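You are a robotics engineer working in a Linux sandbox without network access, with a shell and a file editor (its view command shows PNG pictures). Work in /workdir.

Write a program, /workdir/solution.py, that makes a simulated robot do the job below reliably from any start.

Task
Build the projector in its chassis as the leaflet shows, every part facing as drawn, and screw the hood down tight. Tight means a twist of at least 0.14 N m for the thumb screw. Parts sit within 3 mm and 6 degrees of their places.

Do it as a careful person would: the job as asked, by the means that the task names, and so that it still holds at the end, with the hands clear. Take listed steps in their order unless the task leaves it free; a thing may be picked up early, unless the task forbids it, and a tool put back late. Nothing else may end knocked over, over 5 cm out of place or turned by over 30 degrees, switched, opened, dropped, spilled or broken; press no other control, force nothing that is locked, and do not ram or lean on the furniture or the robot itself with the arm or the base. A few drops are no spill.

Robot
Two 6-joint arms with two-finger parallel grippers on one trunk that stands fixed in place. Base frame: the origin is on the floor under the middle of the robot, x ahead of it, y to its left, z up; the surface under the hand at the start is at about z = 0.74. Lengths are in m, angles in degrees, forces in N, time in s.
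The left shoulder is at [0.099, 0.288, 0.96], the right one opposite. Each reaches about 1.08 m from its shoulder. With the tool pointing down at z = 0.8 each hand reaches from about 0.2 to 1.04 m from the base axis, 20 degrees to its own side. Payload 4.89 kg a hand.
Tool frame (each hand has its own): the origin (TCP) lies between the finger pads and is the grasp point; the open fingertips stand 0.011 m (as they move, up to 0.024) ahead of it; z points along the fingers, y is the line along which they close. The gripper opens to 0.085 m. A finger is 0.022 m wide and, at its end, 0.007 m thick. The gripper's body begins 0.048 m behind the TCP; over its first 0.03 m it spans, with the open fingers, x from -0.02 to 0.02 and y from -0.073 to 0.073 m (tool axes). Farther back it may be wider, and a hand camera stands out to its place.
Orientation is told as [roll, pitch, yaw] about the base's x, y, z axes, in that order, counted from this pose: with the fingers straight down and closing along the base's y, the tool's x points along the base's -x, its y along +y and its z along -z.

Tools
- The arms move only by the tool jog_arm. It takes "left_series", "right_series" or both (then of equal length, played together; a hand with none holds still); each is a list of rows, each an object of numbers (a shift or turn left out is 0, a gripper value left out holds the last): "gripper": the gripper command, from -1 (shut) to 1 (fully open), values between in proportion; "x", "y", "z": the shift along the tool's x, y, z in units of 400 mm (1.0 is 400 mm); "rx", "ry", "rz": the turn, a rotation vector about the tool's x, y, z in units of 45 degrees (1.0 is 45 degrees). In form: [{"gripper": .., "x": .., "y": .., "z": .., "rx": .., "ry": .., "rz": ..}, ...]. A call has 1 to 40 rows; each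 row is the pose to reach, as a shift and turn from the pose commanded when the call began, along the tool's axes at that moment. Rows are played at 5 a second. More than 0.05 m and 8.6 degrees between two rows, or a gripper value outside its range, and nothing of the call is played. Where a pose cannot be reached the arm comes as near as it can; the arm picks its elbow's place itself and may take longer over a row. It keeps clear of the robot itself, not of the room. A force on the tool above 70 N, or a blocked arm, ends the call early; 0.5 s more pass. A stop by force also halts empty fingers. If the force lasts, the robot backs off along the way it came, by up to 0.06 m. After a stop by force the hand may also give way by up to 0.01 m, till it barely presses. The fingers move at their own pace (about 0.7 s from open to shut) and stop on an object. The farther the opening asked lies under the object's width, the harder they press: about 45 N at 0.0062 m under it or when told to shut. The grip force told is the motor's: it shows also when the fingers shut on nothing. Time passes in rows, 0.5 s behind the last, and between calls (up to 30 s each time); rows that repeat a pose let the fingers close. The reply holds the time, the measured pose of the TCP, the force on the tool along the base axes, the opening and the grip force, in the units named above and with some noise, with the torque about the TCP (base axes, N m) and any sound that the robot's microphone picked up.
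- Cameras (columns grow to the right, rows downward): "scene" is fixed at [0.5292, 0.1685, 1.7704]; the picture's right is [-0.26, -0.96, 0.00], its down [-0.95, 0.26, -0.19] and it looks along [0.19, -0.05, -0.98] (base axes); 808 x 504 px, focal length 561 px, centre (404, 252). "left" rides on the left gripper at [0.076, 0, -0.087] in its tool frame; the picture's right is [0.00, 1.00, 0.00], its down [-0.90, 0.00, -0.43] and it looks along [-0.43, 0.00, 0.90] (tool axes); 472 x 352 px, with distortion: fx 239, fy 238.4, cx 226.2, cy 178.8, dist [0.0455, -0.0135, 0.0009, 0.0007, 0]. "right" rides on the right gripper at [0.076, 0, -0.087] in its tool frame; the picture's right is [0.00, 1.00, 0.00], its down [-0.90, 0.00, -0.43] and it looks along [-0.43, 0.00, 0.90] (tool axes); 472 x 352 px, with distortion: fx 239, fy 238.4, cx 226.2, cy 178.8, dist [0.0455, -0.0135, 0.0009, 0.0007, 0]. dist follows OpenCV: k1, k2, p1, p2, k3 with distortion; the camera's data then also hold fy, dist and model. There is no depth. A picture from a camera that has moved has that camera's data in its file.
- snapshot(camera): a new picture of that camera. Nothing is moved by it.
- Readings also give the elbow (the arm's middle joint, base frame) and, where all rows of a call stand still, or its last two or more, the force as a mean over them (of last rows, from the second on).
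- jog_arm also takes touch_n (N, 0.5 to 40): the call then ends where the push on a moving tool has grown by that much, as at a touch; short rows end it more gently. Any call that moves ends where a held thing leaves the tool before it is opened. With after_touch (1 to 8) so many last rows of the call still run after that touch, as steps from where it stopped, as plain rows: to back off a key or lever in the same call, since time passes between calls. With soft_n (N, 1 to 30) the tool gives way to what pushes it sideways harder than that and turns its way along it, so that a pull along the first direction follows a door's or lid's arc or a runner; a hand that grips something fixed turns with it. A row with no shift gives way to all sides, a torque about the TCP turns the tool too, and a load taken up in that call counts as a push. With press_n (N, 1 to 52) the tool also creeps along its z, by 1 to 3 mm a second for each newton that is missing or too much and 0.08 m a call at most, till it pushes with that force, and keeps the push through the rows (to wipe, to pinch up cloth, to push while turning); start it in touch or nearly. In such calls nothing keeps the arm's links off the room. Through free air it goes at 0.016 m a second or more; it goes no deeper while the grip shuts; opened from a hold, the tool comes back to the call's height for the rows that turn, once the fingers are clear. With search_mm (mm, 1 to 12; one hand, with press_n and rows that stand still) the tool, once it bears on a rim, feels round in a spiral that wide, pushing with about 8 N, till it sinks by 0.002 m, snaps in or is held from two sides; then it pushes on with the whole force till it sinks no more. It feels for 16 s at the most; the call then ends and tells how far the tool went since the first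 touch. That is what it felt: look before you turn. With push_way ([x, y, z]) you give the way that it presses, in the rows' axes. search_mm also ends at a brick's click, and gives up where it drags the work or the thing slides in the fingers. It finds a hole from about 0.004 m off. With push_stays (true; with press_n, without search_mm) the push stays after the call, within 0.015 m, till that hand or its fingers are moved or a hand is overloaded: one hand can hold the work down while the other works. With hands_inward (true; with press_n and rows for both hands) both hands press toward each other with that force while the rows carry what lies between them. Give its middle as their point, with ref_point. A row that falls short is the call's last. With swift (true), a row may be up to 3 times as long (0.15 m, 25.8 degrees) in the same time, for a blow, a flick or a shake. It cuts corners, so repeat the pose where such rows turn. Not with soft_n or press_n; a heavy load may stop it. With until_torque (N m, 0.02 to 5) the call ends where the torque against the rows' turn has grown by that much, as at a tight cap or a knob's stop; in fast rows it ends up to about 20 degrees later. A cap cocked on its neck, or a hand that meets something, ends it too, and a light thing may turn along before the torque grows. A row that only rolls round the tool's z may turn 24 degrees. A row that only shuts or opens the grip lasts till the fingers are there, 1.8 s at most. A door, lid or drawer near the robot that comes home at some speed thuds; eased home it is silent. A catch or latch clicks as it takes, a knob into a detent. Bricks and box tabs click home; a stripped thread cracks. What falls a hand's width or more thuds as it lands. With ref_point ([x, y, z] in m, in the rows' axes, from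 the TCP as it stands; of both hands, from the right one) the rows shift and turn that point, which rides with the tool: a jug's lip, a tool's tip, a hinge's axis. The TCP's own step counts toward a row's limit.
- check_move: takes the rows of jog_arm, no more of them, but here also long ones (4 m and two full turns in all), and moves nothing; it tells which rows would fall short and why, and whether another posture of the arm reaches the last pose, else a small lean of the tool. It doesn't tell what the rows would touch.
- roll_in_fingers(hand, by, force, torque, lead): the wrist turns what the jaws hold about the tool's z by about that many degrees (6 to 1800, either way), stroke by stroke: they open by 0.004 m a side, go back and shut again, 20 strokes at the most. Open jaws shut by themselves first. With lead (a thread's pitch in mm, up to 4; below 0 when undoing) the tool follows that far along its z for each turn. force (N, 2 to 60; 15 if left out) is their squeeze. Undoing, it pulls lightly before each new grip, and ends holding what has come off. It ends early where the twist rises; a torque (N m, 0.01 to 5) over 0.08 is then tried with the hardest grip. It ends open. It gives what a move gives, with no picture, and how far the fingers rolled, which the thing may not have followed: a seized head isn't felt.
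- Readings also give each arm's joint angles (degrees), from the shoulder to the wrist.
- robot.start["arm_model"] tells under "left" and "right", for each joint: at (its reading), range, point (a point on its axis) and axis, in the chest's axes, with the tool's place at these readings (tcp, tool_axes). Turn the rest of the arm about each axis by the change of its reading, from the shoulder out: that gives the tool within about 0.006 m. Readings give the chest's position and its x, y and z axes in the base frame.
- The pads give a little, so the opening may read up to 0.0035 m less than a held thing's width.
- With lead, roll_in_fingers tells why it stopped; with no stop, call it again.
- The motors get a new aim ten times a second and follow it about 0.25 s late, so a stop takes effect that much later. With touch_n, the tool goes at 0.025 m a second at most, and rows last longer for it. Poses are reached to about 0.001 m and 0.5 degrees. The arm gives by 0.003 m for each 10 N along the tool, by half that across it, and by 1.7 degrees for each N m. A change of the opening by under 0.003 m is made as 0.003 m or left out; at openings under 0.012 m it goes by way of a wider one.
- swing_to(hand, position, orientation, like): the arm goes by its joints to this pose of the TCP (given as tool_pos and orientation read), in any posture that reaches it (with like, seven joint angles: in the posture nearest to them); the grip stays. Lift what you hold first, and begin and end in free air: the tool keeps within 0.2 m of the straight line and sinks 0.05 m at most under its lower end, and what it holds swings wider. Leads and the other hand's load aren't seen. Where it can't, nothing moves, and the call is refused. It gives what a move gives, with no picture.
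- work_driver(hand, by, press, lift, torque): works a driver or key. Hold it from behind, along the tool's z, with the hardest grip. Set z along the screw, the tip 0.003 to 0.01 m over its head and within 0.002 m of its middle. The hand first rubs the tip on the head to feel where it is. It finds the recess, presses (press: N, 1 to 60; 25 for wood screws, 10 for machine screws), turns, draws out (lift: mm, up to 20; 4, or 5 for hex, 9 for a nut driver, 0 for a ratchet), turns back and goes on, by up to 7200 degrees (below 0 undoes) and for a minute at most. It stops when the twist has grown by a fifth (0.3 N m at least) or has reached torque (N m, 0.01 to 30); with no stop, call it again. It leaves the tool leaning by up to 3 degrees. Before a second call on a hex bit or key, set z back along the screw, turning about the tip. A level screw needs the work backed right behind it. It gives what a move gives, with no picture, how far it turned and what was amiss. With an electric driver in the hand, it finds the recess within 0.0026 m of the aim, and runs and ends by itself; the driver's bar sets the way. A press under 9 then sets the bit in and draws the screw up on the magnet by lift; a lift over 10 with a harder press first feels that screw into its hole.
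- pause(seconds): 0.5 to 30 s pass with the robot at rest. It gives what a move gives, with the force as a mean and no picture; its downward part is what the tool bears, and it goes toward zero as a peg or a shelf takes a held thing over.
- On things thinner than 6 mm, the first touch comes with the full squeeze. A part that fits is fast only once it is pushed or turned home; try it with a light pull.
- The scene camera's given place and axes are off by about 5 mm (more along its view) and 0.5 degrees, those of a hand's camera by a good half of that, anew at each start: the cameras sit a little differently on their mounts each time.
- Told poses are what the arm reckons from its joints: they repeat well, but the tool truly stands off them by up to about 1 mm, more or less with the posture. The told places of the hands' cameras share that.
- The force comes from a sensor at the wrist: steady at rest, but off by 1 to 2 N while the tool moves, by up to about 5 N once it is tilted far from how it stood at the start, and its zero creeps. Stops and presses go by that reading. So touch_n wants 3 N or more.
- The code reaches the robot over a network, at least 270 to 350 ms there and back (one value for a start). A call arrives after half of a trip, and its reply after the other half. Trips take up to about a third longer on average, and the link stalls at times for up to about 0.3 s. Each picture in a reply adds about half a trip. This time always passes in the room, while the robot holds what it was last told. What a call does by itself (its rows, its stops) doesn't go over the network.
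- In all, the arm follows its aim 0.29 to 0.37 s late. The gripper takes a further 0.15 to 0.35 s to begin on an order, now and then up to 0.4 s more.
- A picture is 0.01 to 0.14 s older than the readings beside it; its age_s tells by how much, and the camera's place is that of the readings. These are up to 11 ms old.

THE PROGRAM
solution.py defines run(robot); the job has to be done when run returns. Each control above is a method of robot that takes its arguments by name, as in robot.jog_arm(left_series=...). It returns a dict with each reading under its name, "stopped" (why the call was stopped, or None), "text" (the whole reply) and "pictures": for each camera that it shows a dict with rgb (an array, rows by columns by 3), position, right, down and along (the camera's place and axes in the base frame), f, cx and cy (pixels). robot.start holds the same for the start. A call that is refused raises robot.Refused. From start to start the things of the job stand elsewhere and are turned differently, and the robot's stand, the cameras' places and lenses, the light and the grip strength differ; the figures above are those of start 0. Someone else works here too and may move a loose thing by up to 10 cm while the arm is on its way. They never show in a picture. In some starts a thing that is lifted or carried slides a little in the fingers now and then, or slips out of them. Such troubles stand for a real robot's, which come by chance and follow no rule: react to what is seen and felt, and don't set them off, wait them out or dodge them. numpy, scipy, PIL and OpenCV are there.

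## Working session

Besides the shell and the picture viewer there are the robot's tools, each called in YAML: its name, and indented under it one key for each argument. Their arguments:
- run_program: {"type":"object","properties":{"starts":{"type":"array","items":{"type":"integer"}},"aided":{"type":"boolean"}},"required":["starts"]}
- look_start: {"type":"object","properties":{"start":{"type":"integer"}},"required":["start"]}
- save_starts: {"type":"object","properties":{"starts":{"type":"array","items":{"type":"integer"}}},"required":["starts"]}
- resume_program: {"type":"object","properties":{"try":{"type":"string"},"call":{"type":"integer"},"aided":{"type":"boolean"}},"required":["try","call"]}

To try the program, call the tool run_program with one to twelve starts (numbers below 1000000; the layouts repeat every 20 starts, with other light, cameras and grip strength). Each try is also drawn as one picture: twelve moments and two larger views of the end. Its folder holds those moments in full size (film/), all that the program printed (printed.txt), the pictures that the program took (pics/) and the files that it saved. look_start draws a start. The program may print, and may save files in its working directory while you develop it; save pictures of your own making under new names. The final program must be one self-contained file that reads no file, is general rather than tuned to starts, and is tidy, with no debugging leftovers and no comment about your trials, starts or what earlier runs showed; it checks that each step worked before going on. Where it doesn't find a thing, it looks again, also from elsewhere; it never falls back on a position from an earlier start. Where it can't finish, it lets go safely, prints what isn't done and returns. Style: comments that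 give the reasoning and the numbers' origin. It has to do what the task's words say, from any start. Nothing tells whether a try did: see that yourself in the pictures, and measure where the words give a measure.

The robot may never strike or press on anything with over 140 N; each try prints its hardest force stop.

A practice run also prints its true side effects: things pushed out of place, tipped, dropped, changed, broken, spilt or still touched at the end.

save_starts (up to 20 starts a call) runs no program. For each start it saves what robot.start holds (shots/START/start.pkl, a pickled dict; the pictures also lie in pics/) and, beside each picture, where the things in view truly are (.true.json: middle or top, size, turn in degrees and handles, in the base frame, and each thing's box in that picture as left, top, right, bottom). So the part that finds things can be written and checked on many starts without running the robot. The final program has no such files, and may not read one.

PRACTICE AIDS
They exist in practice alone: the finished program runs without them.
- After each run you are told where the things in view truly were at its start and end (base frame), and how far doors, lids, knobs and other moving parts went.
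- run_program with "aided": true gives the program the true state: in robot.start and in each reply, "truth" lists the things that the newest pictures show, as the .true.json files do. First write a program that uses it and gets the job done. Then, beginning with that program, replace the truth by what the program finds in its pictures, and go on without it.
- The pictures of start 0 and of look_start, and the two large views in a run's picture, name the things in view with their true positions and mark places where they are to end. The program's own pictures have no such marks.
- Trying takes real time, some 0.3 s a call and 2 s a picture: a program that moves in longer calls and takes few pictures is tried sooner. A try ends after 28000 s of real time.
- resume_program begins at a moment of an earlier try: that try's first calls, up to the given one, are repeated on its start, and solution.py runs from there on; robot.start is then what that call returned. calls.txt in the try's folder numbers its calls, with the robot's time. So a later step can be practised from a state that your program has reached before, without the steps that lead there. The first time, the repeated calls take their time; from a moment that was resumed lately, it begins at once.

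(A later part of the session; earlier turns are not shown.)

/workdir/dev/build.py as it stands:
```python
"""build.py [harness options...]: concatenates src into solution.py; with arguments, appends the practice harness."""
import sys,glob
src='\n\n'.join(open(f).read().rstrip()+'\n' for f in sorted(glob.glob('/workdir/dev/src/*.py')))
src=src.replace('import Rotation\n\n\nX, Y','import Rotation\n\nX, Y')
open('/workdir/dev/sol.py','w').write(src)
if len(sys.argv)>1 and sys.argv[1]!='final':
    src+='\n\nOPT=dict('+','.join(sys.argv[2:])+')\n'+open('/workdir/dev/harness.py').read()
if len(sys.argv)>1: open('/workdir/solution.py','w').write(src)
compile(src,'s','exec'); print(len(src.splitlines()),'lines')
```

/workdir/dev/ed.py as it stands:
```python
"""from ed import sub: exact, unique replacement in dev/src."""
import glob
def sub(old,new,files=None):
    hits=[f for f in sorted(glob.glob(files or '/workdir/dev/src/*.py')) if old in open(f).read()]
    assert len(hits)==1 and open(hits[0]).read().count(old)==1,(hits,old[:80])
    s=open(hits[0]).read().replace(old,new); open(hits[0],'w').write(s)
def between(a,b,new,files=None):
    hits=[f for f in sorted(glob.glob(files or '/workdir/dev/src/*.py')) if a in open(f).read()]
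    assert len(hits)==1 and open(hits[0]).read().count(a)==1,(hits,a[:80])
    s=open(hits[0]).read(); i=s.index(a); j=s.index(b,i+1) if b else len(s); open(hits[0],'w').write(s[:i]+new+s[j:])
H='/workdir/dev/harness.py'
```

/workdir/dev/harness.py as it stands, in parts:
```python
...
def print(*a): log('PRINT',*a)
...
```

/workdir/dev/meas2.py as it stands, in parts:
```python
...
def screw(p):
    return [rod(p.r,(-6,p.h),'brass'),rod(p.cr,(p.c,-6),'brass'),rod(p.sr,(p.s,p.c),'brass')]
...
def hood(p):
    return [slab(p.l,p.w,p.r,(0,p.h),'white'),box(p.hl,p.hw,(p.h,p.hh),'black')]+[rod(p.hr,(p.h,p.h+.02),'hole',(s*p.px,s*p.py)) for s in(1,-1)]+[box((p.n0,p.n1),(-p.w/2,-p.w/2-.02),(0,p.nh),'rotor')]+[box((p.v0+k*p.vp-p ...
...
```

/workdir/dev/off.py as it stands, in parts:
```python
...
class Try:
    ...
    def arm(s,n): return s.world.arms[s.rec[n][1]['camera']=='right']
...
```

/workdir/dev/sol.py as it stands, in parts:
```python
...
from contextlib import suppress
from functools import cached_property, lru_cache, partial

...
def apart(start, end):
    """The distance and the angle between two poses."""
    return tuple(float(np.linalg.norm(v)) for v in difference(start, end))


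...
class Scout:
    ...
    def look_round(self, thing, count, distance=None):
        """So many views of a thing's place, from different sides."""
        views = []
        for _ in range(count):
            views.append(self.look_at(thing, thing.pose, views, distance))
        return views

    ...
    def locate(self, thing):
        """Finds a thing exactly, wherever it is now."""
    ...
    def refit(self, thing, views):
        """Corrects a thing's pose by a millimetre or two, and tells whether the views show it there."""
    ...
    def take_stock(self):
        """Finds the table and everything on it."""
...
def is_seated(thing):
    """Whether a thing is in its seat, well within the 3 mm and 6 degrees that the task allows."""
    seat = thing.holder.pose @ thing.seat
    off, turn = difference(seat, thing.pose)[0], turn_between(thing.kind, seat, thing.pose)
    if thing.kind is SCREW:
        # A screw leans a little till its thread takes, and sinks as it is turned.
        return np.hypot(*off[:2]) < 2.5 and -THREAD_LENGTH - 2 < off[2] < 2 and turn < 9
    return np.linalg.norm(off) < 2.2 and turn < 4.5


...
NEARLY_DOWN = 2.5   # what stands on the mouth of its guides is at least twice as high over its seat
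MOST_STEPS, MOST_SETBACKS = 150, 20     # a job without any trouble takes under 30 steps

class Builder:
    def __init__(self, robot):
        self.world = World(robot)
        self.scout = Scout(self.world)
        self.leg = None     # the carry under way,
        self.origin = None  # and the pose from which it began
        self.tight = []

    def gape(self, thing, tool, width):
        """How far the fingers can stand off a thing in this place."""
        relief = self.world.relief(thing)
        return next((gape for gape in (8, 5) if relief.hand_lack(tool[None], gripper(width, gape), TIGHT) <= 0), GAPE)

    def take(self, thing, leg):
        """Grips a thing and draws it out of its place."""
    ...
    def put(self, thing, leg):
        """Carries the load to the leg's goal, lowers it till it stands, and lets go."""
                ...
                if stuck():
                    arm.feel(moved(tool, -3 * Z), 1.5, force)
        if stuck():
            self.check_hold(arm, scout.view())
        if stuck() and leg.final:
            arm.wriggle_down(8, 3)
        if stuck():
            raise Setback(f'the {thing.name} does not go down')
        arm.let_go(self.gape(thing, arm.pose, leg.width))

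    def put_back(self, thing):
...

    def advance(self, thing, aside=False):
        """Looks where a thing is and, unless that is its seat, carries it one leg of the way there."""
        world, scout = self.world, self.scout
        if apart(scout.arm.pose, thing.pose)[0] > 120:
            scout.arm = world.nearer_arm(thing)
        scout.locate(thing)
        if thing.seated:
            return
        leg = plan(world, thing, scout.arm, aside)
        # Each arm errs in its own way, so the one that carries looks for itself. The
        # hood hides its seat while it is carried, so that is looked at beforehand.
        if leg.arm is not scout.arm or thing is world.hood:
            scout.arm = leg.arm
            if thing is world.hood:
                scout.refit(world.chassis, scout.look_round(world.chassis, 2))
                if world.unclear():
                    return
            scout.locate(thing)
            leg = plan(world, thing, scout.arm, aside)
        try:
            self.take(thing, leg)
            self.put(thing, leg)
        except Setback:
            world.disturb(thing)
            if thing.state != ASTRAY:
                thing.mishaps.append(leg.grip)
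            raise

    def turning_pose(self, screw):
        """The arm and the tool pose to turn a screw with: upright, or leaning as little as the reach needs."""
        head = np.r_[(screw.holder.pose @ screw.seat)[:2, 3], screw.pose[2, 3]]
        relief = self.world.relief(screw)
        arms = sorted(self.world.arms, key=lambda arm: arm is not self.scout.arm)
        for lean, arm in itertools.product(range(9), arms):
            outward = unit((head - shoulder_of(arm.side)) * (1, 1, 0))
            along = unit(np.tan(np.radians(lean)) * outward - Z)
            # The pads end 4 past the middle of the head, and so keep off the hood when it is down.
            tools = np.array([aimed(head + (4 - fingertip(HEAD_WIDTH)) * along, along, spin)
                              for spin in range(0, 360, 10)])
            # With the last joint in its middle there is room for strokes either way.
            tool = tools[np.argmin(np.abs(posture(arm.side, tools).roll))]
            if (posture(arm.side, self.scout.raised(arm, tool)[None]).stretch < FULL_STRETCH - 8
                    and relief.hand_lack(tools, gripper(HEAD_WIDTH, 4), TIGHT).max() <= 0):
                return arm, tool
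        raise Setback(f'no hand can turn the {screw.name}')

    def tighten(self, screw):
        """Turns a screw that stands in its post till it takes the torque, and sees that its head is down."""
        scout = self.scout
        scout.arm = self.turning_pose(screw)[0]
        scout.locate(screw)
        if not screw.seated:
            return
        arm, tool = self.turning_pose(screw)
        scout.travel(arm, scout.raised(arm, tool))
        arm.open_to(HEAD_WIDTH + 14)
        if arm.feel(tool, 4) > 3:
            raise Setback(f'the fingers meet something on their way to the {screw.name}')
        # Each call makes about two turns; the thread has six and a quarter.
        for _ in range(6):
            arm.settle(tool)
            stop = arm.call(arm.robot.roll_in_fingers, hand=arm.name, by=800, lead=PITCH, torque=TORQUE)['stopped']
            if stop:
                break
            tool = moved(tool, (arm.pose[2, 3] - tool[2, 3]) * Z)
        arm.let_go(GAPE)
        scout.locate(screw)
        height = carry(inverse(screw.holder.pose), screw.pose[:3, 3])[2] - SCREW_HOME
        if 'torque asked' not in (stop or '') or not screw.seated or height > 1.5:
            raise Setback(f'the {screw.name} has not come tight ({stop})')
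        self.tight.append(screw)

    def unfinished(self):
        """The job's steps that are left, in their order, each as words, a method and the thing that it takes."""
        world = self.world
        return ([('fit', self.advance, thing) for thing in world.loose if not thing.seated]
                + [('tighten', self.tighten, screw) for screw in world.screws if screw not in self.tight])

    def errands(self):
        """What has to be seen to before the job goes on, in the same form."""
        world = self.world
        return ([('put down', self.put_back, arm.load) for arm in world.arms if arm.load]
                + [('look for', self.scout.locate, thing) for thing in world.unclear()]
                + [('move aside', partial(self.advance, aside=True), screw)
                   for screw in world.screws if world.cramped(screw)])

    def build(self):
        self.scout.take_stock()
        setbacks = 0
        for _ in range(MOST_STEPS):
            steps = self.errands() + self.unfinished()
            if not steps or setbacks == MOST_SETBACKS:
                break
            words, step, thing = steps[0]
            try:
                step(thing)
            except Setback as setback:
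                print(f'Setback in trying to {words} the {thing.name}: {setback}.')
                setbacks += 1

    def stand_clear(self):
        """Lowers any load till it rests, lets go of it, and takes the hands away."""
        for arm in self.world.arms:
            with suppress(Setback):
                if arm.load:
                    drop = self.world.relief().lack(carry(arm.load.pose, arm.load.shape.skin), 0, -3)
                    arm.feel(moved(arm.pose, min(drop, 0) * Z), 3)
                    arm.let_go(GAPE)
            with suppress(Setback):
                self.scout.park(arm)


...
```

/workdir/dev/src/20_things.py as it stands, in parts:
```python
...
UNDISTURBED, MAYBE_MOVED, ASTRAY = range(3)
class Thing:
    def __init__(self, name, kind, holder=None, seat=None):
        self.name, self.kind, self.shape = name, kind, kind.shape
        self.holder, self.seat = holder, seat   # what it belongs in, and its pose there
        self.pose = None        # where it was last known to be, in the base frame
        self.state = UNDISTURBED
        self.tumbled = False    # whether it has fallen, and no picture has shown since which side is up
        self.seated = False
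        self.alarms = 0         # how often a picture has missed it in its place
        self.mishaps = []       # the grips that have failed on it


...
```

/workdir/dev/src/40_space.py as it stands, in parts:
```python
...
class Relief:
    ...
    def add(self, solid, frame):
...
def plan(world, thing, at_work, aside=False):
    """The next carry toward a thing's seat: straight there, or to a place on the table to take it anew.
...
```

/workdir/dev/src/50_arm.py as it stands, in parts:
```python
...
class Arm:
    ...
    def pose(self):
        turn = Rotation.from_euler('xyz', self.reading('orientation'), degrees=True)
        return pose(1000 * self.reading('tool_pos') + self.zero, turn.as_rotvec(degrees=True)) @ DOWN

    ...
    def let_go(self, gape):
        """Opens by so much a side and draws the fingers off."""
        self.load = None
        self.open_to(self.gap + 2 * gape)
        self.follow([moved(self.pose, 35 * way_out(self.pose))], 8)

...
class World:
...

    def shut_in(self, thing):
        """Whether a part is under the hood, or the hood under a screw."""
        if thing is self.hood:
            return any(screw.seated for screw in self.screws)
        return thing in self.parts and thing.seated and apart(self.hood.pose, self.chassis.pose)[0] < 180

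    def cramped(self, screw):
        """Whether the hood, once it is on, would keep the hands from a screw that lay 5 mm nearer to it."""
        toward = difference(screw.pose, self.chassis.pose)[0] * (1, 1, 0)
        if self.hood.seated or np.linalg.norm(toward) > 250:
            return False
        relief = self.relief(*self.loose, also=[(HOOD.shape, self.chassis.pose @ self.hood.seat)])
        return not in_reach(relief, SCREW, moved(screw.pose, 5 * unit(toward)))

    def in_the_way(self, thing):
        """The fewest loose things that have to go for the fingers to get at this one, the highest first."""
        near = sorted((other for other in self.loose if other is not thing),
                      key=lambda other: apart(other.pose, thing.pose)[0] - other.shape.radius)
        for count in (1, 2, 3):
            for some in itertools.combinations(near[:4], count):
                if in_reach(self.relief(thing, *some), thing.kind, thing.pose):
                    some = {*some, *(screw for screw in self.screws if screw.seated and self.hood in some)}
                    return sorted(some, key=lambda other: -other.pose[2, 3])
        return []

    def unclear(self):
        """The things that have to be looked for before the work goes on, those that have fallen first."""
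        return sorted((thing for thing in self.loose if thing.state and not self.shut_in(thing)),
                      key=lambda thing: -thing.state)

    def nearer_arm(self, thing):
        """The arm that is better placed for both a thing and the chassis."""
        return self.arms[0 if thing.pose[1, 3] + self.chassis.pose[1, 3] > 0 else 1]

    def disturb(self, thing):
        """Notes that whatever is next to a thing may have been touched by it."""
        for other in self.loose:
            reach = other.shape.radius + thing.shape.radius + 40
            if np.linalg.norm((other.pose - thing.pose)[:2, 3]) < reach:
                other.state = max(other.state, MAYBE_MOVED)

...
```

```bash
cd /workdir/dev; cp -r src out/src_016b; cat > /tmp/e1.py <<'EOF'
import sys; sys.path.insert(0,'/workdir/dev')
from ed import *
sub("""        self.origin = None  # and the pose from which it began
        self.tight = []
""","""        self.origin = None  # and the pose from which it began
        self.clearing = []  # the things to be moved aside, in order, to free one that is cornered
        self.tight = set()
""")
between("    def advance(self, thing, aside=False):","    def turning_pose(",'''    def advance(self, thing, aside=False):
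        """Looks where a thing is and carries it one leg of the way to its seat, or aside onto the bare table."""
        world, scout = self.world, self.scout
        if apart(scout.arm.pose, thing.pose)[0] > 120:
            scout.arm = world.nearer_arm(thing)
        scout.locate(thing)
        if thing.seated and not aside:
            return
        leg = plan(world, thing, scout.arm, aside)
        # Each arm errs in its own way, so the one that carries looks for itself. The
        # hood hides its seat while it is carried, so that is looked at beforehand.
        closing = thing is world.hood and not aside
        if leg.arm is not scout.arm or closing:
            scout.arm = leg.arm
            if closing:
                scout.refit(world.chassis, scout.look_round(world.chassis, 2))
                if world.unclear():
                    return
            scout.locate(thing)
            leg = plan(world, thing, scout.arm, aside)
        thing.seated = False
        self.tight.discard(thing)
        try:
            self.take(thing, leg)
            self.put(thing, leg)
        except Setback:
            world.disturb(thing)
            if thing.state != ASTRAY:
                thing.mishaps.append(leg.grip)
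            raise

    def move_aside(self, thing):
        thing.asides += 1
        self.advance(thing, aside=True)
        self.clearing = [other for other in self.clearing if other is not thing]

''')
sub("self.tight.append(screw)","self.tight.add(screw)")
between("    def errands(self):","    def stand_clear(",'''    def errands(self):
        """What has to be seen to before the job goes on, in the same form."""
        world = self.world
        hindering = self.clearing + [screw for screw in world.screws if world.cramped(screw)]
        return ([('put down', self.put_back, arm.load) for arm in world.arms if arm.load]
                + [('look for', self.scout.locate, thing) for thing in world.unclear()]
                + [('move aside', self.move_aside, thing) for thing in hindering if thing.asides < MOST_ASIDES])

    def build(self):
        self.scout.take_stock()
        setbacks = 0
        for _ in range(MOST_STEPS):
            steps = self.errands() + self.unfinished()
            if not steps or setbacks == MOST_SETBACKS:
                break
            words, step, thing = steps[0]
            try:
                step(thing)
            except Setback as setback:
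                print(f'Setback in trying to {words} the {thing.name}: {setback}.')
                setbacks += 1
                if isinstance(setback, Cornered):
                    self.clearing = [*self.world.in_the_way(thing), thing, *self.clearing]

''')
sub("MOST_STEPS, MOST_SETBACKS = 150, 20     # a job without any trouble takes under 30 steps",
"MOST_STEPS, MOST_SETBACKS, MOST_ASIDES = 150, 20, 5     # a job without any trouble takes under 30 steps")
sub("""        self.mishaps = []""","""        self.asides = 0         # how often it was to be moved aside
        self.mishaps = []""")
sub("import cached_property, lru_cache, partial","import cached_property, lru_cache")
sub("""        arm.let_go(self.gape(thing, arm.pose, leg.width))
""","""        # What isn't put down on one of its sides may topple.
        thing.tumbled = (thing.kind.sides @ goal[2, :3]).max() < 0.99 and not leg.final
        arm.let_go(self.gape(thing, arm.pose, leg.width))
""")
sub("np.linalg.norm(off) < 2.2 and turn < 4.5","np.linalg.norm(off) < 2.5 and turn < 5")
EOF
python /tmp/e1.py; python build.py; cat plan1.py; cat g3.py
```

```text
1910 lines
"""Kinematic dry run of the planner and routes on all layouts, with true poses and no vision."""
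from off import *
import json,time
def layout(n):
    class R: start=pickle.load(open(f'/workdir/shots/{n}/start.pkl','rb'))
    b=Builder(R); w=b.world; tr=[]
    for f in glob.glob(f'/workdir/shots/{n}/**/*.true.json',recursive=True):
        j=json.load(open(f)); tr+=j if isinstance(j,list) else j['things']
    used=[]
    for th in w.loose+[w.chassis,w.leaflet]:
        key=th.name.split()[-1] if 'fresnel' not in th.name else 'fresnel'
        x=[x for x in tr if key in x['name'] and x['centre'] not in used]
        if not x: continue
        x=x[0]; used.append(x['centre'])
        T=pose(turn=x['yaw']*Z)@(pose(turn=180*Z)@SCREW.resting(X) if th.kind is SCREW else pose())
        T[:3,3]=np.array(x['centre'])*1000-T[:3,:3]@(th.shape.corners.max(0)+th.shape.corners.min(0))/2; th.pose=T
    c=w.parts[4].pose[:3,3]*(1,1,0)+(-60,-285,740)
    w.jig.pose=w.chassis.pose=pose(c,-90*Z); w.rack.pose=pose(c+(60,245,0),-90*Z); w.stand.pose=pose(c+(-135,-100,0),-90*Z); w.bin.pose=pose(c+(350,-440,0))
    if w.leaflet.pose is None: w.leaflet.pose=pose(c+(260,-20,0),-90*Z)
    w.table=Shape([box((c[0]-245,c[0]+432),(c[1]-600,c[1]+600),(-1,0),'table')])
    for a in w.arms: a.readings[a.name+'_finger_gap']=.085
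    def follow(arm,path,stride=None):
        T=path[-1]; arm.readings[arm.name+'_tool_pos']=T[:3,3]/1000; arm.readings[arm.name+'_orientation']=Rotation.from_matrix((T@inverse(DOWN))[:3,:3]).as_euler('xyz',degrees=True)
    Arm.follow=follow; Arm.open_to=lambda a,g:a.readings.update({a.name+'_finger_gap':g/1000})
    class V:
        def __init__(s,a): s.eye=carry(a.pose,CAMERA_AT)
    Scout.view=lambda s:V(s.arm)
    for a in w.arms: a.follow([moved(a.pose,(HIGH-a.pose[2,3])*Z)])
    return b
def dry(b,th,aside=False):
    w,s=b.world,b.scout; out=''; s.arm=w.nearer_arm(th)
    for _ in range(5):
        v=s.look_round(th,2); base=angle(v[0].eye-th.pose[:3,3],v[1].eye-th.pose[:3,3])
        if base<25: out+='base%.0f!'%base
        leg=plan(w,th,s.arm,aside); a=leg.arm; T=th.pose@leg.grip
        out+='%s%d:%.0f>%.0f%s'%(a.name[0],leg.width,angle(T[:3,2],-Z),angle((leg.goal@leg.grip)[:3,2],-Z),'' if leg.final else '+')
        s.travel(a,s.raised(a,moved(T,35*way_out(T)))); a.follow([moved(T,35*way_out(T))]); a.open_to(leg.width); a.load=th; a.hold=inverse(leg.grip)
        s.travel(a,s.raised(a,leg.goal@leg.grip)); a.load=None; th.pose=leg.goal; a.follow([moved(leg.goal@leg.grip,35*Z)])
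        if leg.final or aside: s.look_round(th,2); return out.replace(':0>0','')
    return out+'LOOP'
if __name__=='__main__':
  for n in map(int,sys.argv[1:]):
    b=layout(n); out=[]; t0=time.time()
    for sc in b.world.screws:
        if b.world.cramped(sc):
            try: out.append('A:'+dry(b,sc,True))
            except Setback as e: out.append(f'[aside {e}]'); b.scout.arm.load=None
    for th in b.world.loose:
        if th.pose is None: th.pose=th.holder.pose@th.seat; out.append('?'); continue
        try: out.append(dry(b,th))
        except Setback as e: out.append(f'[{th.name}: {e}]'); th.pose=th.holder.pose@th.seat; b.scout.arm.load=None
    for sc in b.world.screws:
        try: a,T=b.turning_pose(sc); b.scout.travel(a,b.scout.raised(a,T)); out.append('T%s%.0f'%(a.name[0],angle(T[:3,2],-Z)))
        except Setback as e: out.append(f'[{e}]')
    print(n,b.world.chassis.pose[:2,3],*out,'%.0fs'%(time.time()-t0),flush=True)
from off import *
import time
for a in sys.argv[1:]:
    run,n,name,*aside=a.split(',')
    t=Try(run); t.state(int(n)); w=t.world; th=t.thing(name); T=th.pose; print(a,ps(T))
    for k in range(2):
        th.pose=moved(T,k*LOT.normal(0,.5,3),k*LOT.normal(0,1,3)); t0=time.time()
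        try:
            l=plan(w,th,w.arms[1],bool(aside)); G=th.pose@l.grip; print('  ',l.arm.name,l.width,l.final,'lean %.0f>%.0f slant %.0f'%(angle(G[:3,2],-Z),angle((l.goal@l.grip)[:3,2],-Z),angle(way_out(G),Z)),'centre in pad',(inverse(l.grip)[:3,3]-fingertip(l.width)*Z).round(1),'lack',w.relief(th).hand_lack(G[None],gripper(l.width,3),TIGHT),'up',l.goal[2,:3].round(1),'%.0fs'%(time.time()-t0))
        except Setback as e: print('  ',e,[x.name for x in w.in_the_way(th)])
```

```bash
cd /workdir/dev; cat > /tmp/e2.py <<'EOF'
import sys; sys.path.insert(0,'/workdir/dev')
from ed import *
sub("        self.tight = set()\n","")
sub("        self.tight.discard(thing)\n","")
sub("self.tight.add(screw)","screw.tight = True")
sub("if screw not in self.tight])","if not screw.tight])")
sub("        self.seated = False\n        self.alarms","        self.seated = self.tight = False\n        self.alarms")
between("    def shut_in(self, thing):","    def cramped(",'''    def shut_in(self, thing):
        """Whether a part is under the hood, the hood under a screw, or a screw tight."""
        if thing in self.parts:
            return thing.seated and apart(self.hood.pose, self.chassis.pose)[0] < 180
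        return any(screw.seated for screw in self.screws) if thing is self.hood else thing.tight

''')
sub("""                    return sorted(some, key=lambda other: -other.pose[2, 3])
""","""                    if not any(other.tight for other in some):
                        return sorted(some, key=lambda other: -other.pose[2, 3])
""")
EOF
python /tmp/e2.py; python build.py; export OMP_NUM_THREADS=1; (python plan1.py 0 1 2 3 4 5 6 7 8 9 > /tmp/p1.txt 2>&1 &  python plan1.py 10 11 12 13 14 15 16 17 18 19 > /tmp/p2.txt 2>&1; wait); cat /tmp/p1.txt /tmp/p2.txt
```

```text
1909 lines
0 [830.  70.] l44 l46 l52 l52 l52 l5:15>15 l32 l56 r40:15>15 r16:15>15 l22:30>60 r22+r22:30>60 Tr3 Tl0 12s
1 [780. -30.] l44 r46 l52 l52 l52 l5:15>15 l32 l56 l40 r16 r22:30>60 r22:30>60 Tr0 Tr0 9s
2 [780.  20.] base9!l28:30>30+l44 l46 l52 l52 l52 l52 l32 l56 l40 r16 l22:30>60 l22:30>60 Tr0 Tr0 9s
3 [680.  70.] l44 l46 l52 l52 l52 l52 l32 l56 l40 r16 l22:30>60 l22:30>60 Tl0 Tl0 9s
4 [680.  70.] l44 l46 l52 l52 l52 l52 l32 l56 r40 r16 r22:30>60 l22:30>60 Tl0 Tl0 9s
5 [730.  20.] l44 l46 l52 l52 l52 l52 r32 l56 l40 r16 l28+l22:30>60 l22:30>60 Tl0 Tl0 10s
6 [680. -30.] l44 l46 l52 l52 l52 l52 r32 l56 l40 r16 r22+r22:30>60 r22:30>60 Tr0 Tr0 10s
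7 [730. -30.] l44 l46 l52 l52 l52 l52 l32 l56 r40 r16 r22:30>60 r22:30>60 Tr0 Tr0 9s
8 [ 780. -130.] r44 r46 l52:15>15 r52:15>15 l52:15>15 r5:15>15 l32:15>15 r56 r40 r16 r22:30>60 r22:15>15+r22:30>60 Tr0 Tr0 10s
9 [730. -80.] r44 l46 l52 l52 l52 l5:15>15 r32 l56 l40 r16 r22:30>60 r28:15>15+r22:30>60 Tr0 Tr0 10s
10 [730. -80.] base19!l44:30>30 r46 l52 l52 l52 l5:15>15 r32 l56 r40 r16 r22:30>60 r22:30>60 Tr0 Tr0 11s
11 [ 830. -130.] A:r28+ r44 r46 l52:30>30 r5:15>15 l52:30>30 r5:30>30 l32:15>15 r5:15>15 r40 r16 r22:30>60 r22:30>60 Tr0 Tr0 9s
12 [830. -30.] A:r22:15>15+ l44 l46 l52:15>15 l52:15>15 l52:15>15 r5:45>45 r32:15>15 l56 l40 r16 r22:30>60 r22:30>60 Tr0 Tr0 10s
13 [ 630. -130.] l44 r46 l52 r52 l52 r52 r32 r56 r40 r16 r22:30>60 r22:30>30+r22:30>60 Tr0 Tr0 10s
14 [830. -80.] A:r28:15>15+ r44 l46:15>15 l52:15>15 l5:15>15 l52:30>30 r5:30>30 r32 l56 r40 r16 l22:30>60 r22:30>60 Tr0 Tr0 9s
15 [680. -30.] l44 r46 l52 l52 l52 l52 l32 l56 r40 r16 r22:30>60 r22:30>60 Tr0 Tr0 9s
16 [630.  20.] l44 l46 l52 l52 l52 l52 l32 l56 l40 r16 l22:30>60 r22:30>60 Tr0 Tr0 9s
17 [780.  70.] l44 l46 l52 l52 l52 l52 l32 l56 l40 r16 l22:15>15+l22:30>60 r22:30>60 Tr0 Tr0 10s
18 [630.  70.] l44 l46 l52 l52 l52 l52 l32 l56 l40 r16 l22:30>60 l22:30>60 Tl0 Tl0 9s
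19 [780. -30.] l44 l46:15>15 l52 l52 l52 l5:15>15 l32 l56 r40 r16 r22:30>60 l22:30>60 Tr0 Tr0 9s
```

```bash
cd /workdir/dev; python build.py dev drop=0; cat brief; cat lg
```

```text
2015 lines
#!/bin/bash
# brief NNN: the notable lines of each try of a batch
for d in /workdir/runs/$1_*; do s=${d##*start}; echo "== $s"; /workdir/dev/lg $1:$s 48 | grep -E "${2:-Setback|Giving|Not done|is built|CRASH|Error|FORCED|FAILED|first touch|seated False|END|UNSURE|ALARM}" | cut -c1-${W:-150} | head -${N:-22}; done
#!/bin/bash
# lg RUN(012:8) [from call] [to call] [grep -v pattern]
d=$(ls -d /workdir/runs/*${1/:/_start}); awk -v a=${2:-54} -v b=${3:-99999} '{ if (match($0,/^\[ *[0-9]+/)) n=substr($0,2,RLENGTH-1)+0; if (n>=a && n<=b) print }' $d/log.txt | grep -v "^\[.*\]     " | grep -Ev "${4:-^ZZZ}" | sed -E 's/^\[ *([0-9]+) [^]]*\] */\1 /; s/ +/ /g; s/-0\.0\b/0/g; s/\.0\b//g; s/\b0\././g; s/ tilt 0\/0//; s/PRINT Setback in trying to/Setback/; s/ the / /g' | cut -c1-${W:-200}
```

run_program:
  starts: [45,48,49,51,72,54,57,42]
  aided: true

```text
start 45: the program ran to its end; ended at 1337 s after 418 calls; force stops 0; side effects: none; picture: runs/017_start45/film.png
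truly, at the start (base frame, m): finned lamp block middle [0.635, 0.174, 0.761], turned -126.0 degrees; blue light funnel middle [0.905, 0.319, 0.761], turned -36.0 degrees; fresnel lens middle [0.79, 0.345, 0.767], turned -90.0 degrees; picture panel middle [0.79, 0.305, 0.767], turned -90.0 degrees; fresnel lens middle [0.79, 0.225, 0.767], turned -90.0 degrees; fold mirror middle [0.79, 0.265, 0.767], turned -90.0 degrees; lens unit middle [0.522, -0.034, 0.76], turned -110.0 degrees; cooling fan middle [0.531, 0.079, 0.76], turned 1.0 degrees; driver board middle [0.79, 0.185, 0.765], turned -90.0 degrees; projector hood middle [0.69, -0.331, 0.774], turned -174.0 degrees; thumb screw middle [0.618, 0.062, 0.751], turned -89.0 degrees; thumb screw middle [0.659, 0.271, 0.751], turned 15.0 degrees; projector chassis middle [0.73, 0.02, 0.772], turned -90.0 degrees; projector leaflet middle [0.969, -0.021, 0.873], turned -94.0 degrees
truly, at the end (base frame, m): lens unit middle [0.679, -0.048, 0.77], turned -90.0 degrees; projector hood middle [0.73, 0.02, 0.784], turned -90.0 degrees; thumb screw middle [0.678, 0.105, 0.802], turned 150.0 degrees; thumb screw middle [0.782, -0.065, 0.802], turned 174.0 degrees

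start 48: the program ran to its end; ended at 1349 s after 429 calls; force stops 0; side effects: none; picture: runs/017_start48/film.png
truly, at the start (base frame, m): finned lamp block middle [0.69, 0.049, 0.761], turned -45.0 degrees; blue light funnel middle [0.657, -0.066, 0.761], turned 175.0 degrees; fresnel lens middle [0.84, 0.195, 0.767], turned -90.0 degrees; picture panel middle [0.84, 0.155, 0.767], turned -90.0 degrees; fresnel lens middle [0.84, 0.075, 0.767], turned -90.0 degrees; fold mirror middle [0.84, 0.115, 0.767], turned -90.0 degrees; lens unit middle [0.745, 0.185, 0.76], turned -149.0 degrees; cooling fan middle [0.775, 0.052, 0.76], turned 98.0 degrees; driver board middle [0.84, 0.035, 0.765], turned -90.0 degrees; projector hood middle [0.789, -0.498, 0.774], turned 164.0 degrees; thumb screw middle [0.601, -0.352, 0.751], turned -101.0 degrees; thumb screw middle [0.906, -0.18, 0.751], turned 110.0 degrees; projector chassis middle [0.78, -0.13, 0.772], turned -90.0 degrees
truly, at the end (base frame, m): finned lamp block middle [0.808, -0.054, 0.771], turned -90.0 degrees; blue light funnel middle [0.808, -0.091, 0.771], turned -90.0 degrees; fresnel lens middle [0.808, -0.166, 0.772], turned -89.0 degrees; picture panel middle [0.808, -0.145, 0.772], turned -90.0 degrees; fresnel lens middle [0.808, -0.124, 0.772], turned -90.0 degrees; fold mirror middle [0.808, -0.199, 0.772], turned -45.0 degrees; lens unit middle [0.729, -0.198, 0.77], turned -90.0 degrees; driver board middle [0.734, -0.133, 0.77], turned 0.0 degrees; projector hood middle [0.78, -0.131, 0.784], turned -90.0 degrees; thumb screw middle [0.832, -0.215, 0.802], turned -169.0 degrees

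start 49: the program ran to its end; ended at 1383 s after 434 calls; force stops 0; side effects: none; picture: runs/017_start49/film.png
truly, at the start (base frame, m): finned lamp block middle [0.529, 0.058, 0.761], turned 178.0 degrees; blue light funnel middle [0.694, 0.205, 0.761], turned -125.0 degrees; fresnel lens middle [0.79, 0.245, 0.767], turned -90.0 degrees; picture panel middle [0.79, 0.205, 0.767], turned -90.0 degrees; fresnel lens middle [0.79, 0.125, 0.767], turned -90.0 degrees; fold mirror middle [0.79, 0.165, 0.767], turned -90.0 degrees; lens unit middle [0.553, -0.08, 0.76], turned -155.0 degrees; cooling fan middle [0.661, 0.115, 0.76], turned 26.0 degrees; driver board middle [0.79, 0.085, 0.765], turned -90.0 degrees; projector hood middle [0.715, -0.349, 0.774], turned 72.0 degrees; thumb screw middle [0.531, -0.254, 0.751], turned -138.0 degrees; thumb screw middle [0.846, -0.055, 0.751], turned -143.0 degrees; projector chassis middle [0.73, -0.08, 0.772], turned -90.0 degrees
truly, at the end (base frame, m): finned lamp block middle [0.758, -0.004, 0.771], turned -90.0 degrees; blue light funnel middle [0.758, -0.041, 0.771], turned -90.0 degrees; fresnel lens middle [0.758, -0.116, 0.772], turned 90.0 degrees; picture panel middle [0.759, -0.095, 0.772], turned 90.0 degrees; fresnel lens middle [0.758, -0.074, 0.772], turned 90.0 degrees; fold mirror middle [0.759, -0.148, 0.772], turned -45.0 degrees; lens unit middle [0.679, -0.148, 0.77], turned -90.0 degrees; cooling fan middle [0.696, -0.024, 0.77], turned -90.0 degrees; driver board middle [0.684, -0.083, 0.77], turned 0.0 degrees; projector hood middle [0.73, -0.08, 0.784], turned -90.0 degrees; thumb screw middle [0.678, 0.005, 0.802], turned -151.0 degrees; thumb screw middle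 [0.782, -0.165, 0.802], turned -148.0 degrees

start 51: the program ran to its end; ended at 1392 s after 442 calls; force stops 0; side effects: none; picture: runs/017_start51/film.png
truly, at the start (base frame, m): finned lamp block middle [0.751, 0.059, 0.761], turned -98.0 degrees; blue light funnel middle [0.725, 0.131, 0.761], turned 38.0 degrees; fresnel lens middle [0.89, 0.195, 0.767], turned -90.0 degrees; picture panel middle [0.89, 0.155, 0.767], turned -90.0 degrees; fresnel lens middle [0.89, 0.075, 0.767], turned -90.0 degrees; fold mirror middle [0.89, 0.115, 0.767], turned -90.0 degrees; lens unit middle [0.72, 0.258, 0.76], turned -126.0 degrees; cooling fan middle [0.721, -0.308, 0.76], turned 109.0 degrees; driver board middle [0.89, 0.035, 0.765], turned -90.0 degrees; projector hood middle [0.693, -0.466, 0.774], turned 72.0 degrees; thumb screw middle [0.663, -0.074, 0.751], turned 172.0 degrees; thumb screw middle [0.933, -0.207, 0.751], turned -111.0 degrees; projector chassis middle [0.83, -0.13, 0.772], turned -90.0 degrees
truly, at the end (base frame, m): finned lamp block middle [0.858, -0.054, 0.771], turned -90.0 degrees; blue light funnel middle [0.858, -0.091, 0.771], turned -90.0 degrees; fresnel lens middle [0.858, -0.124, 0.772], turned -90.0 degrees; picture panel middle [0.858, -0.145, 0.772], turned -90.0 degrees; fresnel lens middle [0.858, -0.166, 0.772], turned -90.0 degrees; fold mirror middle [0.858, -0.198, 0.772], turned -45.0 degrees; lens unit middle [0.778, -0.198, 0.77], turned -90.0 degrees; cooling fan middle [0.796, -0.074, 0.77], turned -90.0 degrees; driver board middle [0.784, -0.132, 0.77], turned -1.0 degrees; projector hood middle [0.83, -0.13, 0.784], turned -90.0 degrees; thumb screw middle [0.882, -0.215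, 0.802], turned -163.0 degrees; thumb screw middle [0.778, -0.045, 0.802], turned -167.0 degrees

start 72: the program ran to its end; ended at 1389 s after 436 calls; force stops 0; side effects: none; picture: runs/017_start72/film.png
truly, at the start (base frame, m): finned lamp block middle [0.704, 0.131, 0.761], turned 100.0 degrees; blue light funnel middle [0.747, 0.223, 0.761], turned -11.0 degrees; fresnel lens middle [0.89, 0.295, 0.767], turned -90.0 degrees; picture panel middle [0.89, 0.255, 0.767], turned -90.0 degrees; fresnel lens middle [0.89, 0.175, 0.767], turned -90.0 degrees; fold mirror middle [0.89, 0.215, 0.767], turned -90.0 degrees; lens unit middle [0.788, -0.173, 0.76], turned 113.0 degrees; cooling fan middle [0.674, 0.239, 0.76], turned 37.0 degrees; driver board middle [0.89, 0.135, 0.765], turned -90.0 degrees; projector hood middle [0.849, -0.359, 0.774], turned -85.0 degrees; thumb screw middle [0.727, -0.234, 0.751], turned -172.0 degrees; thumb screw middle [0.931, -0.102, 0.751], turned 51.0 degrees
truly, at the end (base frame, m): finned lamp block middle [0.858, 0.045, 0.771], turned -90.0 degrees; blue light funnel middle [0.858, 0.008, 0.771], turned -90.0 degrees; fresnel lens middle [0.859, -0.024, 0.772], turned -90.0 degrees; picture panel middle [0.858, -0.045, 0.772], turned -90.0 degrees; fresnel lens middle [0.859, -0.066, 0.772], turned -90.0 degrees; fold mirror middle [0.858, -0.099, 0.772], turned -45.0 degrees; lens unit middle [0.779, -0.099, 0.77], turned -90.0 degrees; cooling fan middle [0.796, 0.026, 0.77], turned -90.0 degrees; driver board middle [0.784, -0.033, 0.77], turned 0.0 degrees; projector hood middle [0.831, -0.031, 0.784], turned -90.0 degrees; thumb screw middle [0.882, -0.116, 0.802], turned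 -166.0 degrees; thumb screw middle [0.778, 0.054, 0.802], turned -116.0 degrees

start 54: the program ran to its end; ended at 1525 s after 513 calls; force stops 0; side effects: none; picture: runs/017_start54/film.png
truly, at the start (base frame, m): finned lamp block middle [0.662, 0.073, 0.761], turned -168.0 degrees; blue light funnel middle [0.772, 0.236, 0.761], turned -139.0 degrees; fresnel lens middle [0.89, 0.245, 0.767], turned -90.0 degrees; picture panel middle [0.89, 0.205, 0.767], turned -90.0 degrees; fresnel lens middle [0.89, 0.125, 0.767], turned -90.0 degrees; fold mirror middle [0.89, 0.165, 0.767], turned -90.0 degrees; lens unit middle [0.69, -0.029, 0.76], turned -8.0 degrees; cooling fan middle [0.721, 0.032, 0.76], turned -73.0 degrees; driver board middle [0.89, 0.085, 0.765], turned -90.0 degrees; projector hood middle [0.853, -0.413, 0.774], turned 3.0 degrees; thumb screw middle [0.931, -0.107, 0.751], turned 102.0 degrees; thumb screw middle [0.609, -0.015, 0.751], turned -151.0 degrees; projector chassis middle [0.83, -0.08, 0.772], turned -90.0 degrees
truly, at the end (base frame, m): lens unit middle [0.778, -0.149, 0.77], turned -90.0 degrees; projector hood middle [0.83, -0.081, 0.784], turned -90.0 degrees; thumb screw middle [0.882, -0.165, 0.802], turned -165.0 degrees; thumb screw middle [0.778, 0.005, 0.802], turned -164.0 degrees

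start 57: the program ran to its end; ended at 1337 s after 427 calls; force stops 0; side effects: none; picture: runs/017_start57/film.png
truly, at the start (base frame, m): finned lamp block middle [0.661, 0.147, 0.761], turned -28.0 degrees; blue light funnel middle [0.722, 0.303, 0.761], turned 113.0 degrees; fresnel lens middle [0.84, 0.395, 0.767], turned -90.0 degrees; picture panel middle [0.84, 0.355, 0.767], turned -90.0 degrees; fresnel lens middle [0.84, 0.275, 0.767], turned -90.0 degrees; fold mirror middle [0.84, 0.315, 0.767], turned -90.0 degrees; lens unit middle [0.747, 0.461, 0.76], turned -36.0 degrees; cooling fan middle [0.591, 0.094, 0.76], turned -17.0 degrees; driver board middle [0.84, 0.235, 0.765], turned -90.0 degrees; projector hood middle [0.78, -0.231, 0.774], turned 100.0 degrees; thumb screw middle [0.91, 0.01, 0.751], turned -45.0 degrees; thumb screw middle [0.586, -0.096, 0.751], turned -79.0 degrees; projector chassis middle [0.78, 0.07, 0.772], turned -90.0 degrees
truly, at the end (base frame, m): lens unit middle [0.729, 0.002, 0.77], turned -90.0 degrees; projector hood middle [0.781, 0.07, 0.784], turned -90.0 degrees; thumb screw middle [0.832, -0.015, 0.802], turned 144.0 degrees; thumb screw middle [0.728, 0.155, 0.802], turned -150.0 degrees

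start 42: the program ran to its end; ended at 1318 s after 430 calls; force stops 0; side effects: none; picture: runs/017_start42/film.png
truly, at the start (base frame, m): finned lamp block middle [1.031, 0.251, 0.761], turned 38.0 degrees; blue light funnel middle [0.669, 0.376, 0.761], turned -148.0 degrees; fresnel lens middle [0.84, 0.345, 0.767], turned -90.0 degrees; picture panel middle [0.84, 0.305, 0.767], turned -90.0 degrees; fresnel lens middle [0.84, 0.225, 0.767], turned -90.0 degrees; fold mirror middle [0.84, 0.265, 0.767], turned -90.0 degrees; lens unit middle [0.575, 0.051, 0.76], turned -29.0 degrees; cooling fan middle [0.88, 0.097, 0.76], turned -33.0 degrees; driver board middle [0.84, 0.185, 0.765], turned -90.0 degrees; projector hood middle [0.695, -0.289, 0.774], turned -69.0 degrees; thumb screw middle [0.759, 0.258, 0.751], turned -54.0 degrees; thumb screw middle [0.635, 0.029, 0.751], turned -179.0 degrees; projector chassis middle [0.78, 0.02, 0.772], turned -90.0 degrees
truly, at the end (base frame, m): lens unit middle [0.728, -0.048, 0.77], turned -90.0 degrees; projector hood middle [0.78, 0.02, 0.784], turned -90.0 degrees; thumb screw middle [0.832, -0.065, 0.802], turned -28.0 degrees; thumb screw middle [0.728, 0.105, 0.802], turned 139.0 degrees
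```

```bash
cd /workdir/dev; ./brief 017; ls ../runs/017_start54
```

```text
== 42
318 Setback fit first thumb screw: first thumb screw has slipped out of fingers.
430 PRINT The projector is built and its hood is screwed down tight.
430 END pics 117
== 45
418 PRINT The projector is built and its hood is screwed down tight.
418 END pics 111
== 48
429 PRINT The projector is built and its hood is screwed down tight.
429 END pics 111
== 49
83 ALARM funnel [1831.44, -.74, .96] ERR(5.5 -60.7 .8 yaw -6)
434 PRINT The projector is built and its hood is screwed down tight.
434 END pics 112
== 51
366 reply jog_arm ['the right tool went since first touch: [-.0031, -.002, -.0086]', 'stopped in row 5 (right hand): it sank and bears again, or is he
442 PRINT The projector is built and its hood is screwed down tight.
442 END pics 114
== 54
229 seated False mirror (2.3 -.2 -.1|-.3 -5.3 -.3)
355 seated False hood (.1 -.2 -.3|0 0 -179.9)
383 seated False hood (.2 .4 -.4|0 0 -179.9)
513 PRINT The projector is built and its hood is screwed down tight.
513 END pics 134
== 57
427 PRINT The projector is built and its hood is screwed down tight.
427 END pics 112
== 72
436 PRINT The projector is built and its hood is screwed down tight.
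436 END pics 115
calls.txt
film
film.png
log.txt
pics
printed.txt
rec.pkl
solution.py
states.pkl
```

```bash
cd /workdir/dev; W=170 ./lg 017:54 210 250; echo ...; W=170 ./lg 017:54 325 425; grep -n hood ../runs/017_start54/log.txt | head -4 | cut -c1-200
```

```text
210 refit mirror (.2 -.7 0|0 0 -.3) ERR(.1 -1.7 -.5 yaw 0)
218 hold (.1 .3 0|.1 0 .1) ERR(.2 -.7 -.7 yaw -0)
218 refit chassis (1 .2 .1|0 0 0) ERR(-.3 -.8 1.2 yaw -0)
222 let go mirror in seat (.3 -.3 -1.7|-.1 -.2 -.2) F [ .2 -1.1 3.2] gape 5 ERR(-.3 -1.2 -.5 yaw -0)
229 seen mirror 2 r (858.3 -151.2 772.9|-2.4 -4.9 -45.3) s1962 v0.60 e0.80 w0.68 ERR(1.3 -2.2 .9 yaw -0 tilt 5/0)
229 refit chassis (-.8 -.6 -.2|0 0 0) ERR(-1.1 -1.4 1 yaw -0)
229 seated False mirror (2.3 -.2 -.1|-.3 -5.3 -.3)
229 plan mirror right width 52 final lean 10->15 tip [9.8 . 5.7]
232 refit mirror (-.3 .1 .1|0 0 -.1) ERR(1 -2.1 1 yaw -0 tilt 5/0)
238 hold (1.9 .2 1.5|-.5 5.5 -.3) ERR(-1.2 -1.5 -.2 yaw 0 tilt 5/5)
238 refit chassis (0 0 0|0 0 0) ERR(-1.1 -1.4 1 yaw -0)
242 let go mirror in seat (-.4 -.1 -1.4|.1 0 0) F [-1.5 -1.3 3.8] gape 8 ERR(-.5 -1.3 -.4 yaw -0)
249 seen mirror 2 r (857 -149.5 772.7|0 0 -45.4) s3078 v0.59 e0.86 w0.83 ERR(-1 -1.5 .7 yaw -0)
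249 refit chassis (.1 -.3 -.1|0 0 -.1) ERR(-1 -1.7 .9 yaw -0)
249 seated True mirror (-.1 .3 -.2|0 0 -.3)
...
327 seen hood 2 r (852.2 -414.9 765.9|0 0 3) s56499 v0.99 e0.92 w0.89 ERR(-.8 -1.9 .8 yaw -0)
327 plan hood right width 16 final lean 0->0 tip [ . . 30.5]
331 refit chassis (.1 0 .1|0 0 0) ERR(-1 -2.2 1.1 yaw -0)
335 seen hood 2 r (852.2 -414.9 766.1|0 0 3.1) s57153 v0.99 e0.94 w0.93 ERR(-.8 -1.9 1 yaw 0)
335 plan hood right width 16 final lean 0->0 tip [ . . 30.5]
338 refit hood (-.6 -.1 0|0 0 -.1) ERR(-1.4 -2 .9 yaw 0)
344 hold (0 .4 0|-.2 -.1 .3) ERR(-1 -1.3 .3 yaw 0)
348 let go hood in seat (-.3 -.3 -.7|.1 0 -.2) F [-.9 .6 2.3] gape 8 ERR(-1.4 -.9 .8 yaw -0)
355 seen hood 2 r (828.8 -82.3 776.2|0 0 90) s50538 v0.95 e0.96 w0.94 FLIP ERR(-1.2 -1.3 1.1 yaw 180)
355 refit chassis (0 0 0|0 0 0) ERR(-1 -2.2 1.1 yaw -0)
355 seated False hood (.1 -.2 -.3|0 0 -179.9)
355 plan hood right width 16 final lean 0->0 tip [ . . 30.5]
359 refit chassis (0 0 0|0 0 0) ERR(-1 -2.2 1.1 yaw -0)
363 seen hood 2 r (828.7 -82.9 776.1|0 0 -90.2) s50328 v0.95 e0.95 w0.94 FLIP ERR(-1.3 -1.9 1 yaw -0)
363 refit chassis (0 0 0|0 0 0) ERR(-1 -2.2 1.1 yaw -0)
363 seated True hood (.6 -.3 -.5|0 0 -.1)
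363 plan hood right width 16 final lean 0->0 tip [ . . 30.5]
366 refit hood (.2 1.2 .1|0 0 .1) ERR(-1.1 -.6 1 yaw -0)
372 hold (-.3 .1 0|-.1 -.2 .1) ERR(-1 -.8 .3 yaw -0)
376 reply jog_arm ["stopped in row 39 (right hand): touch"]
376 let go hood in seat (-.4 .3 -.4|0 -.1 .1) F [-.1 -.1 -.9] gape 8 ERR(-.8 -.8 1.1 yaw -0)
383 seen hood 2 r (829.4 -82.4 776.2|0 0 90) s50193 v0.96 e0.96 w0.94 FLIP ERR(-.6 -1.4 1.1 yaw -180)
383 refit chassis (0 0 0|0 0 0) ERR(-1 -2.2 1.1 yaw -0)
383 seated False hood (.2 .4 -.4|0 0 -179.9)
383 plan hood right width 16 final lean 0->0 tip [ . . 30.5]
387 refit chassis (0 0 0|0 0 0) ERR(-1 -2.2 1.1 yaw -0)
391 seen hood 2 r (829.4 -82.3 776|0 0 89.9) s49195 v0.95 e0.95 w0.93 RIVAL ERR(-.6 -1.3 .9 yaw 180)
393 seen hood 3 r (829.3 -82.4 776|0 0 -90.1) s77918 v0.95 e0.91 w0.81 FLIP ERR(-.7 -1.4 .9 yaw -0)
393 refit chassis (0 0 0|0 0 0) ERR(-1 -2.2 1.1 yaw -0)
393 seated True hood (.2 .4 -.6|0 0 0)
393 plan hood right width 16 final lean 0->0 tip [ . . 30.5]
396 refit hood (.1 .6 -.1|0 0 .1) ERR(-.6 -.8 .8 yaw -0)
402 hold (0 .2 .2|-.1 -.2 0) ERR(-1.1 -1.1 .8 yaw -0)
406 reply jog_arm ["stopped in row 39 (right hand): touch"]
406 let go hood in seat (-.5 .3 -.8|0 -.1 .1) F [-.3 -.3 -.5] gape 8 ERR(-.8 -.7 .7 yaw -0)
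413 seen hood 2 r (828.6 -82.7 776.2|0 0 -90.2) s50574 v0.95 e0.95 w0.94 ERR(-1.4 -1.7 1.1 yaw -0)
413 refit chassis (0 0 0|0 0 0) ERR(-1 -2.2 1.1 yaw -0)
413 seated True hood (.5 -.3 -.4|0 0 -.1)
418 seen first thumb screw 2 l (634 178.6 751.2|100.9 -41.6 100.9) s1467 v0.64 e0.93 w0.92 ERR(.3 -.7 .2 yaw 77 tilt 90/90)
418 plan first thumb screw left width 22 final lean 30->60 tip [-.9 . -.5]
422 refit first thumb screw (-.1 .1 0|0 0 0) ERR(.2 -.6 .1 yaw 83 tilt 90/90)
3:[ 24    39s c   9]   seen hood 10 r (851.2 -413.1 764.5|-0.0 -0.0 3.1) s123287 v0.99 e0.94 w0.93    ERR(-1.8 -0.1 -0.6 yaw 0 tilt 0/0)
31:[ 51   122s c  90]     hood (851.6 -414.9 767.1|-0.0 -0.0 3.0) ERR(-1.4 -1.9 2.0 yaw 0 tilt 0/0)
133:[327   800s c 118]   seen hood 2 r (852.2 -414.9 765.9|-0.0 -0.0 3.0) s56499 v0.99 e0.92 w0.89    ERR(-0.8 -1.9 0.8 yaw -0 tilt 0/0)
134:[327   800s c 118]  plan hood right width 16 final lean 0->0 tip [ 0.   0.  30.5]
```

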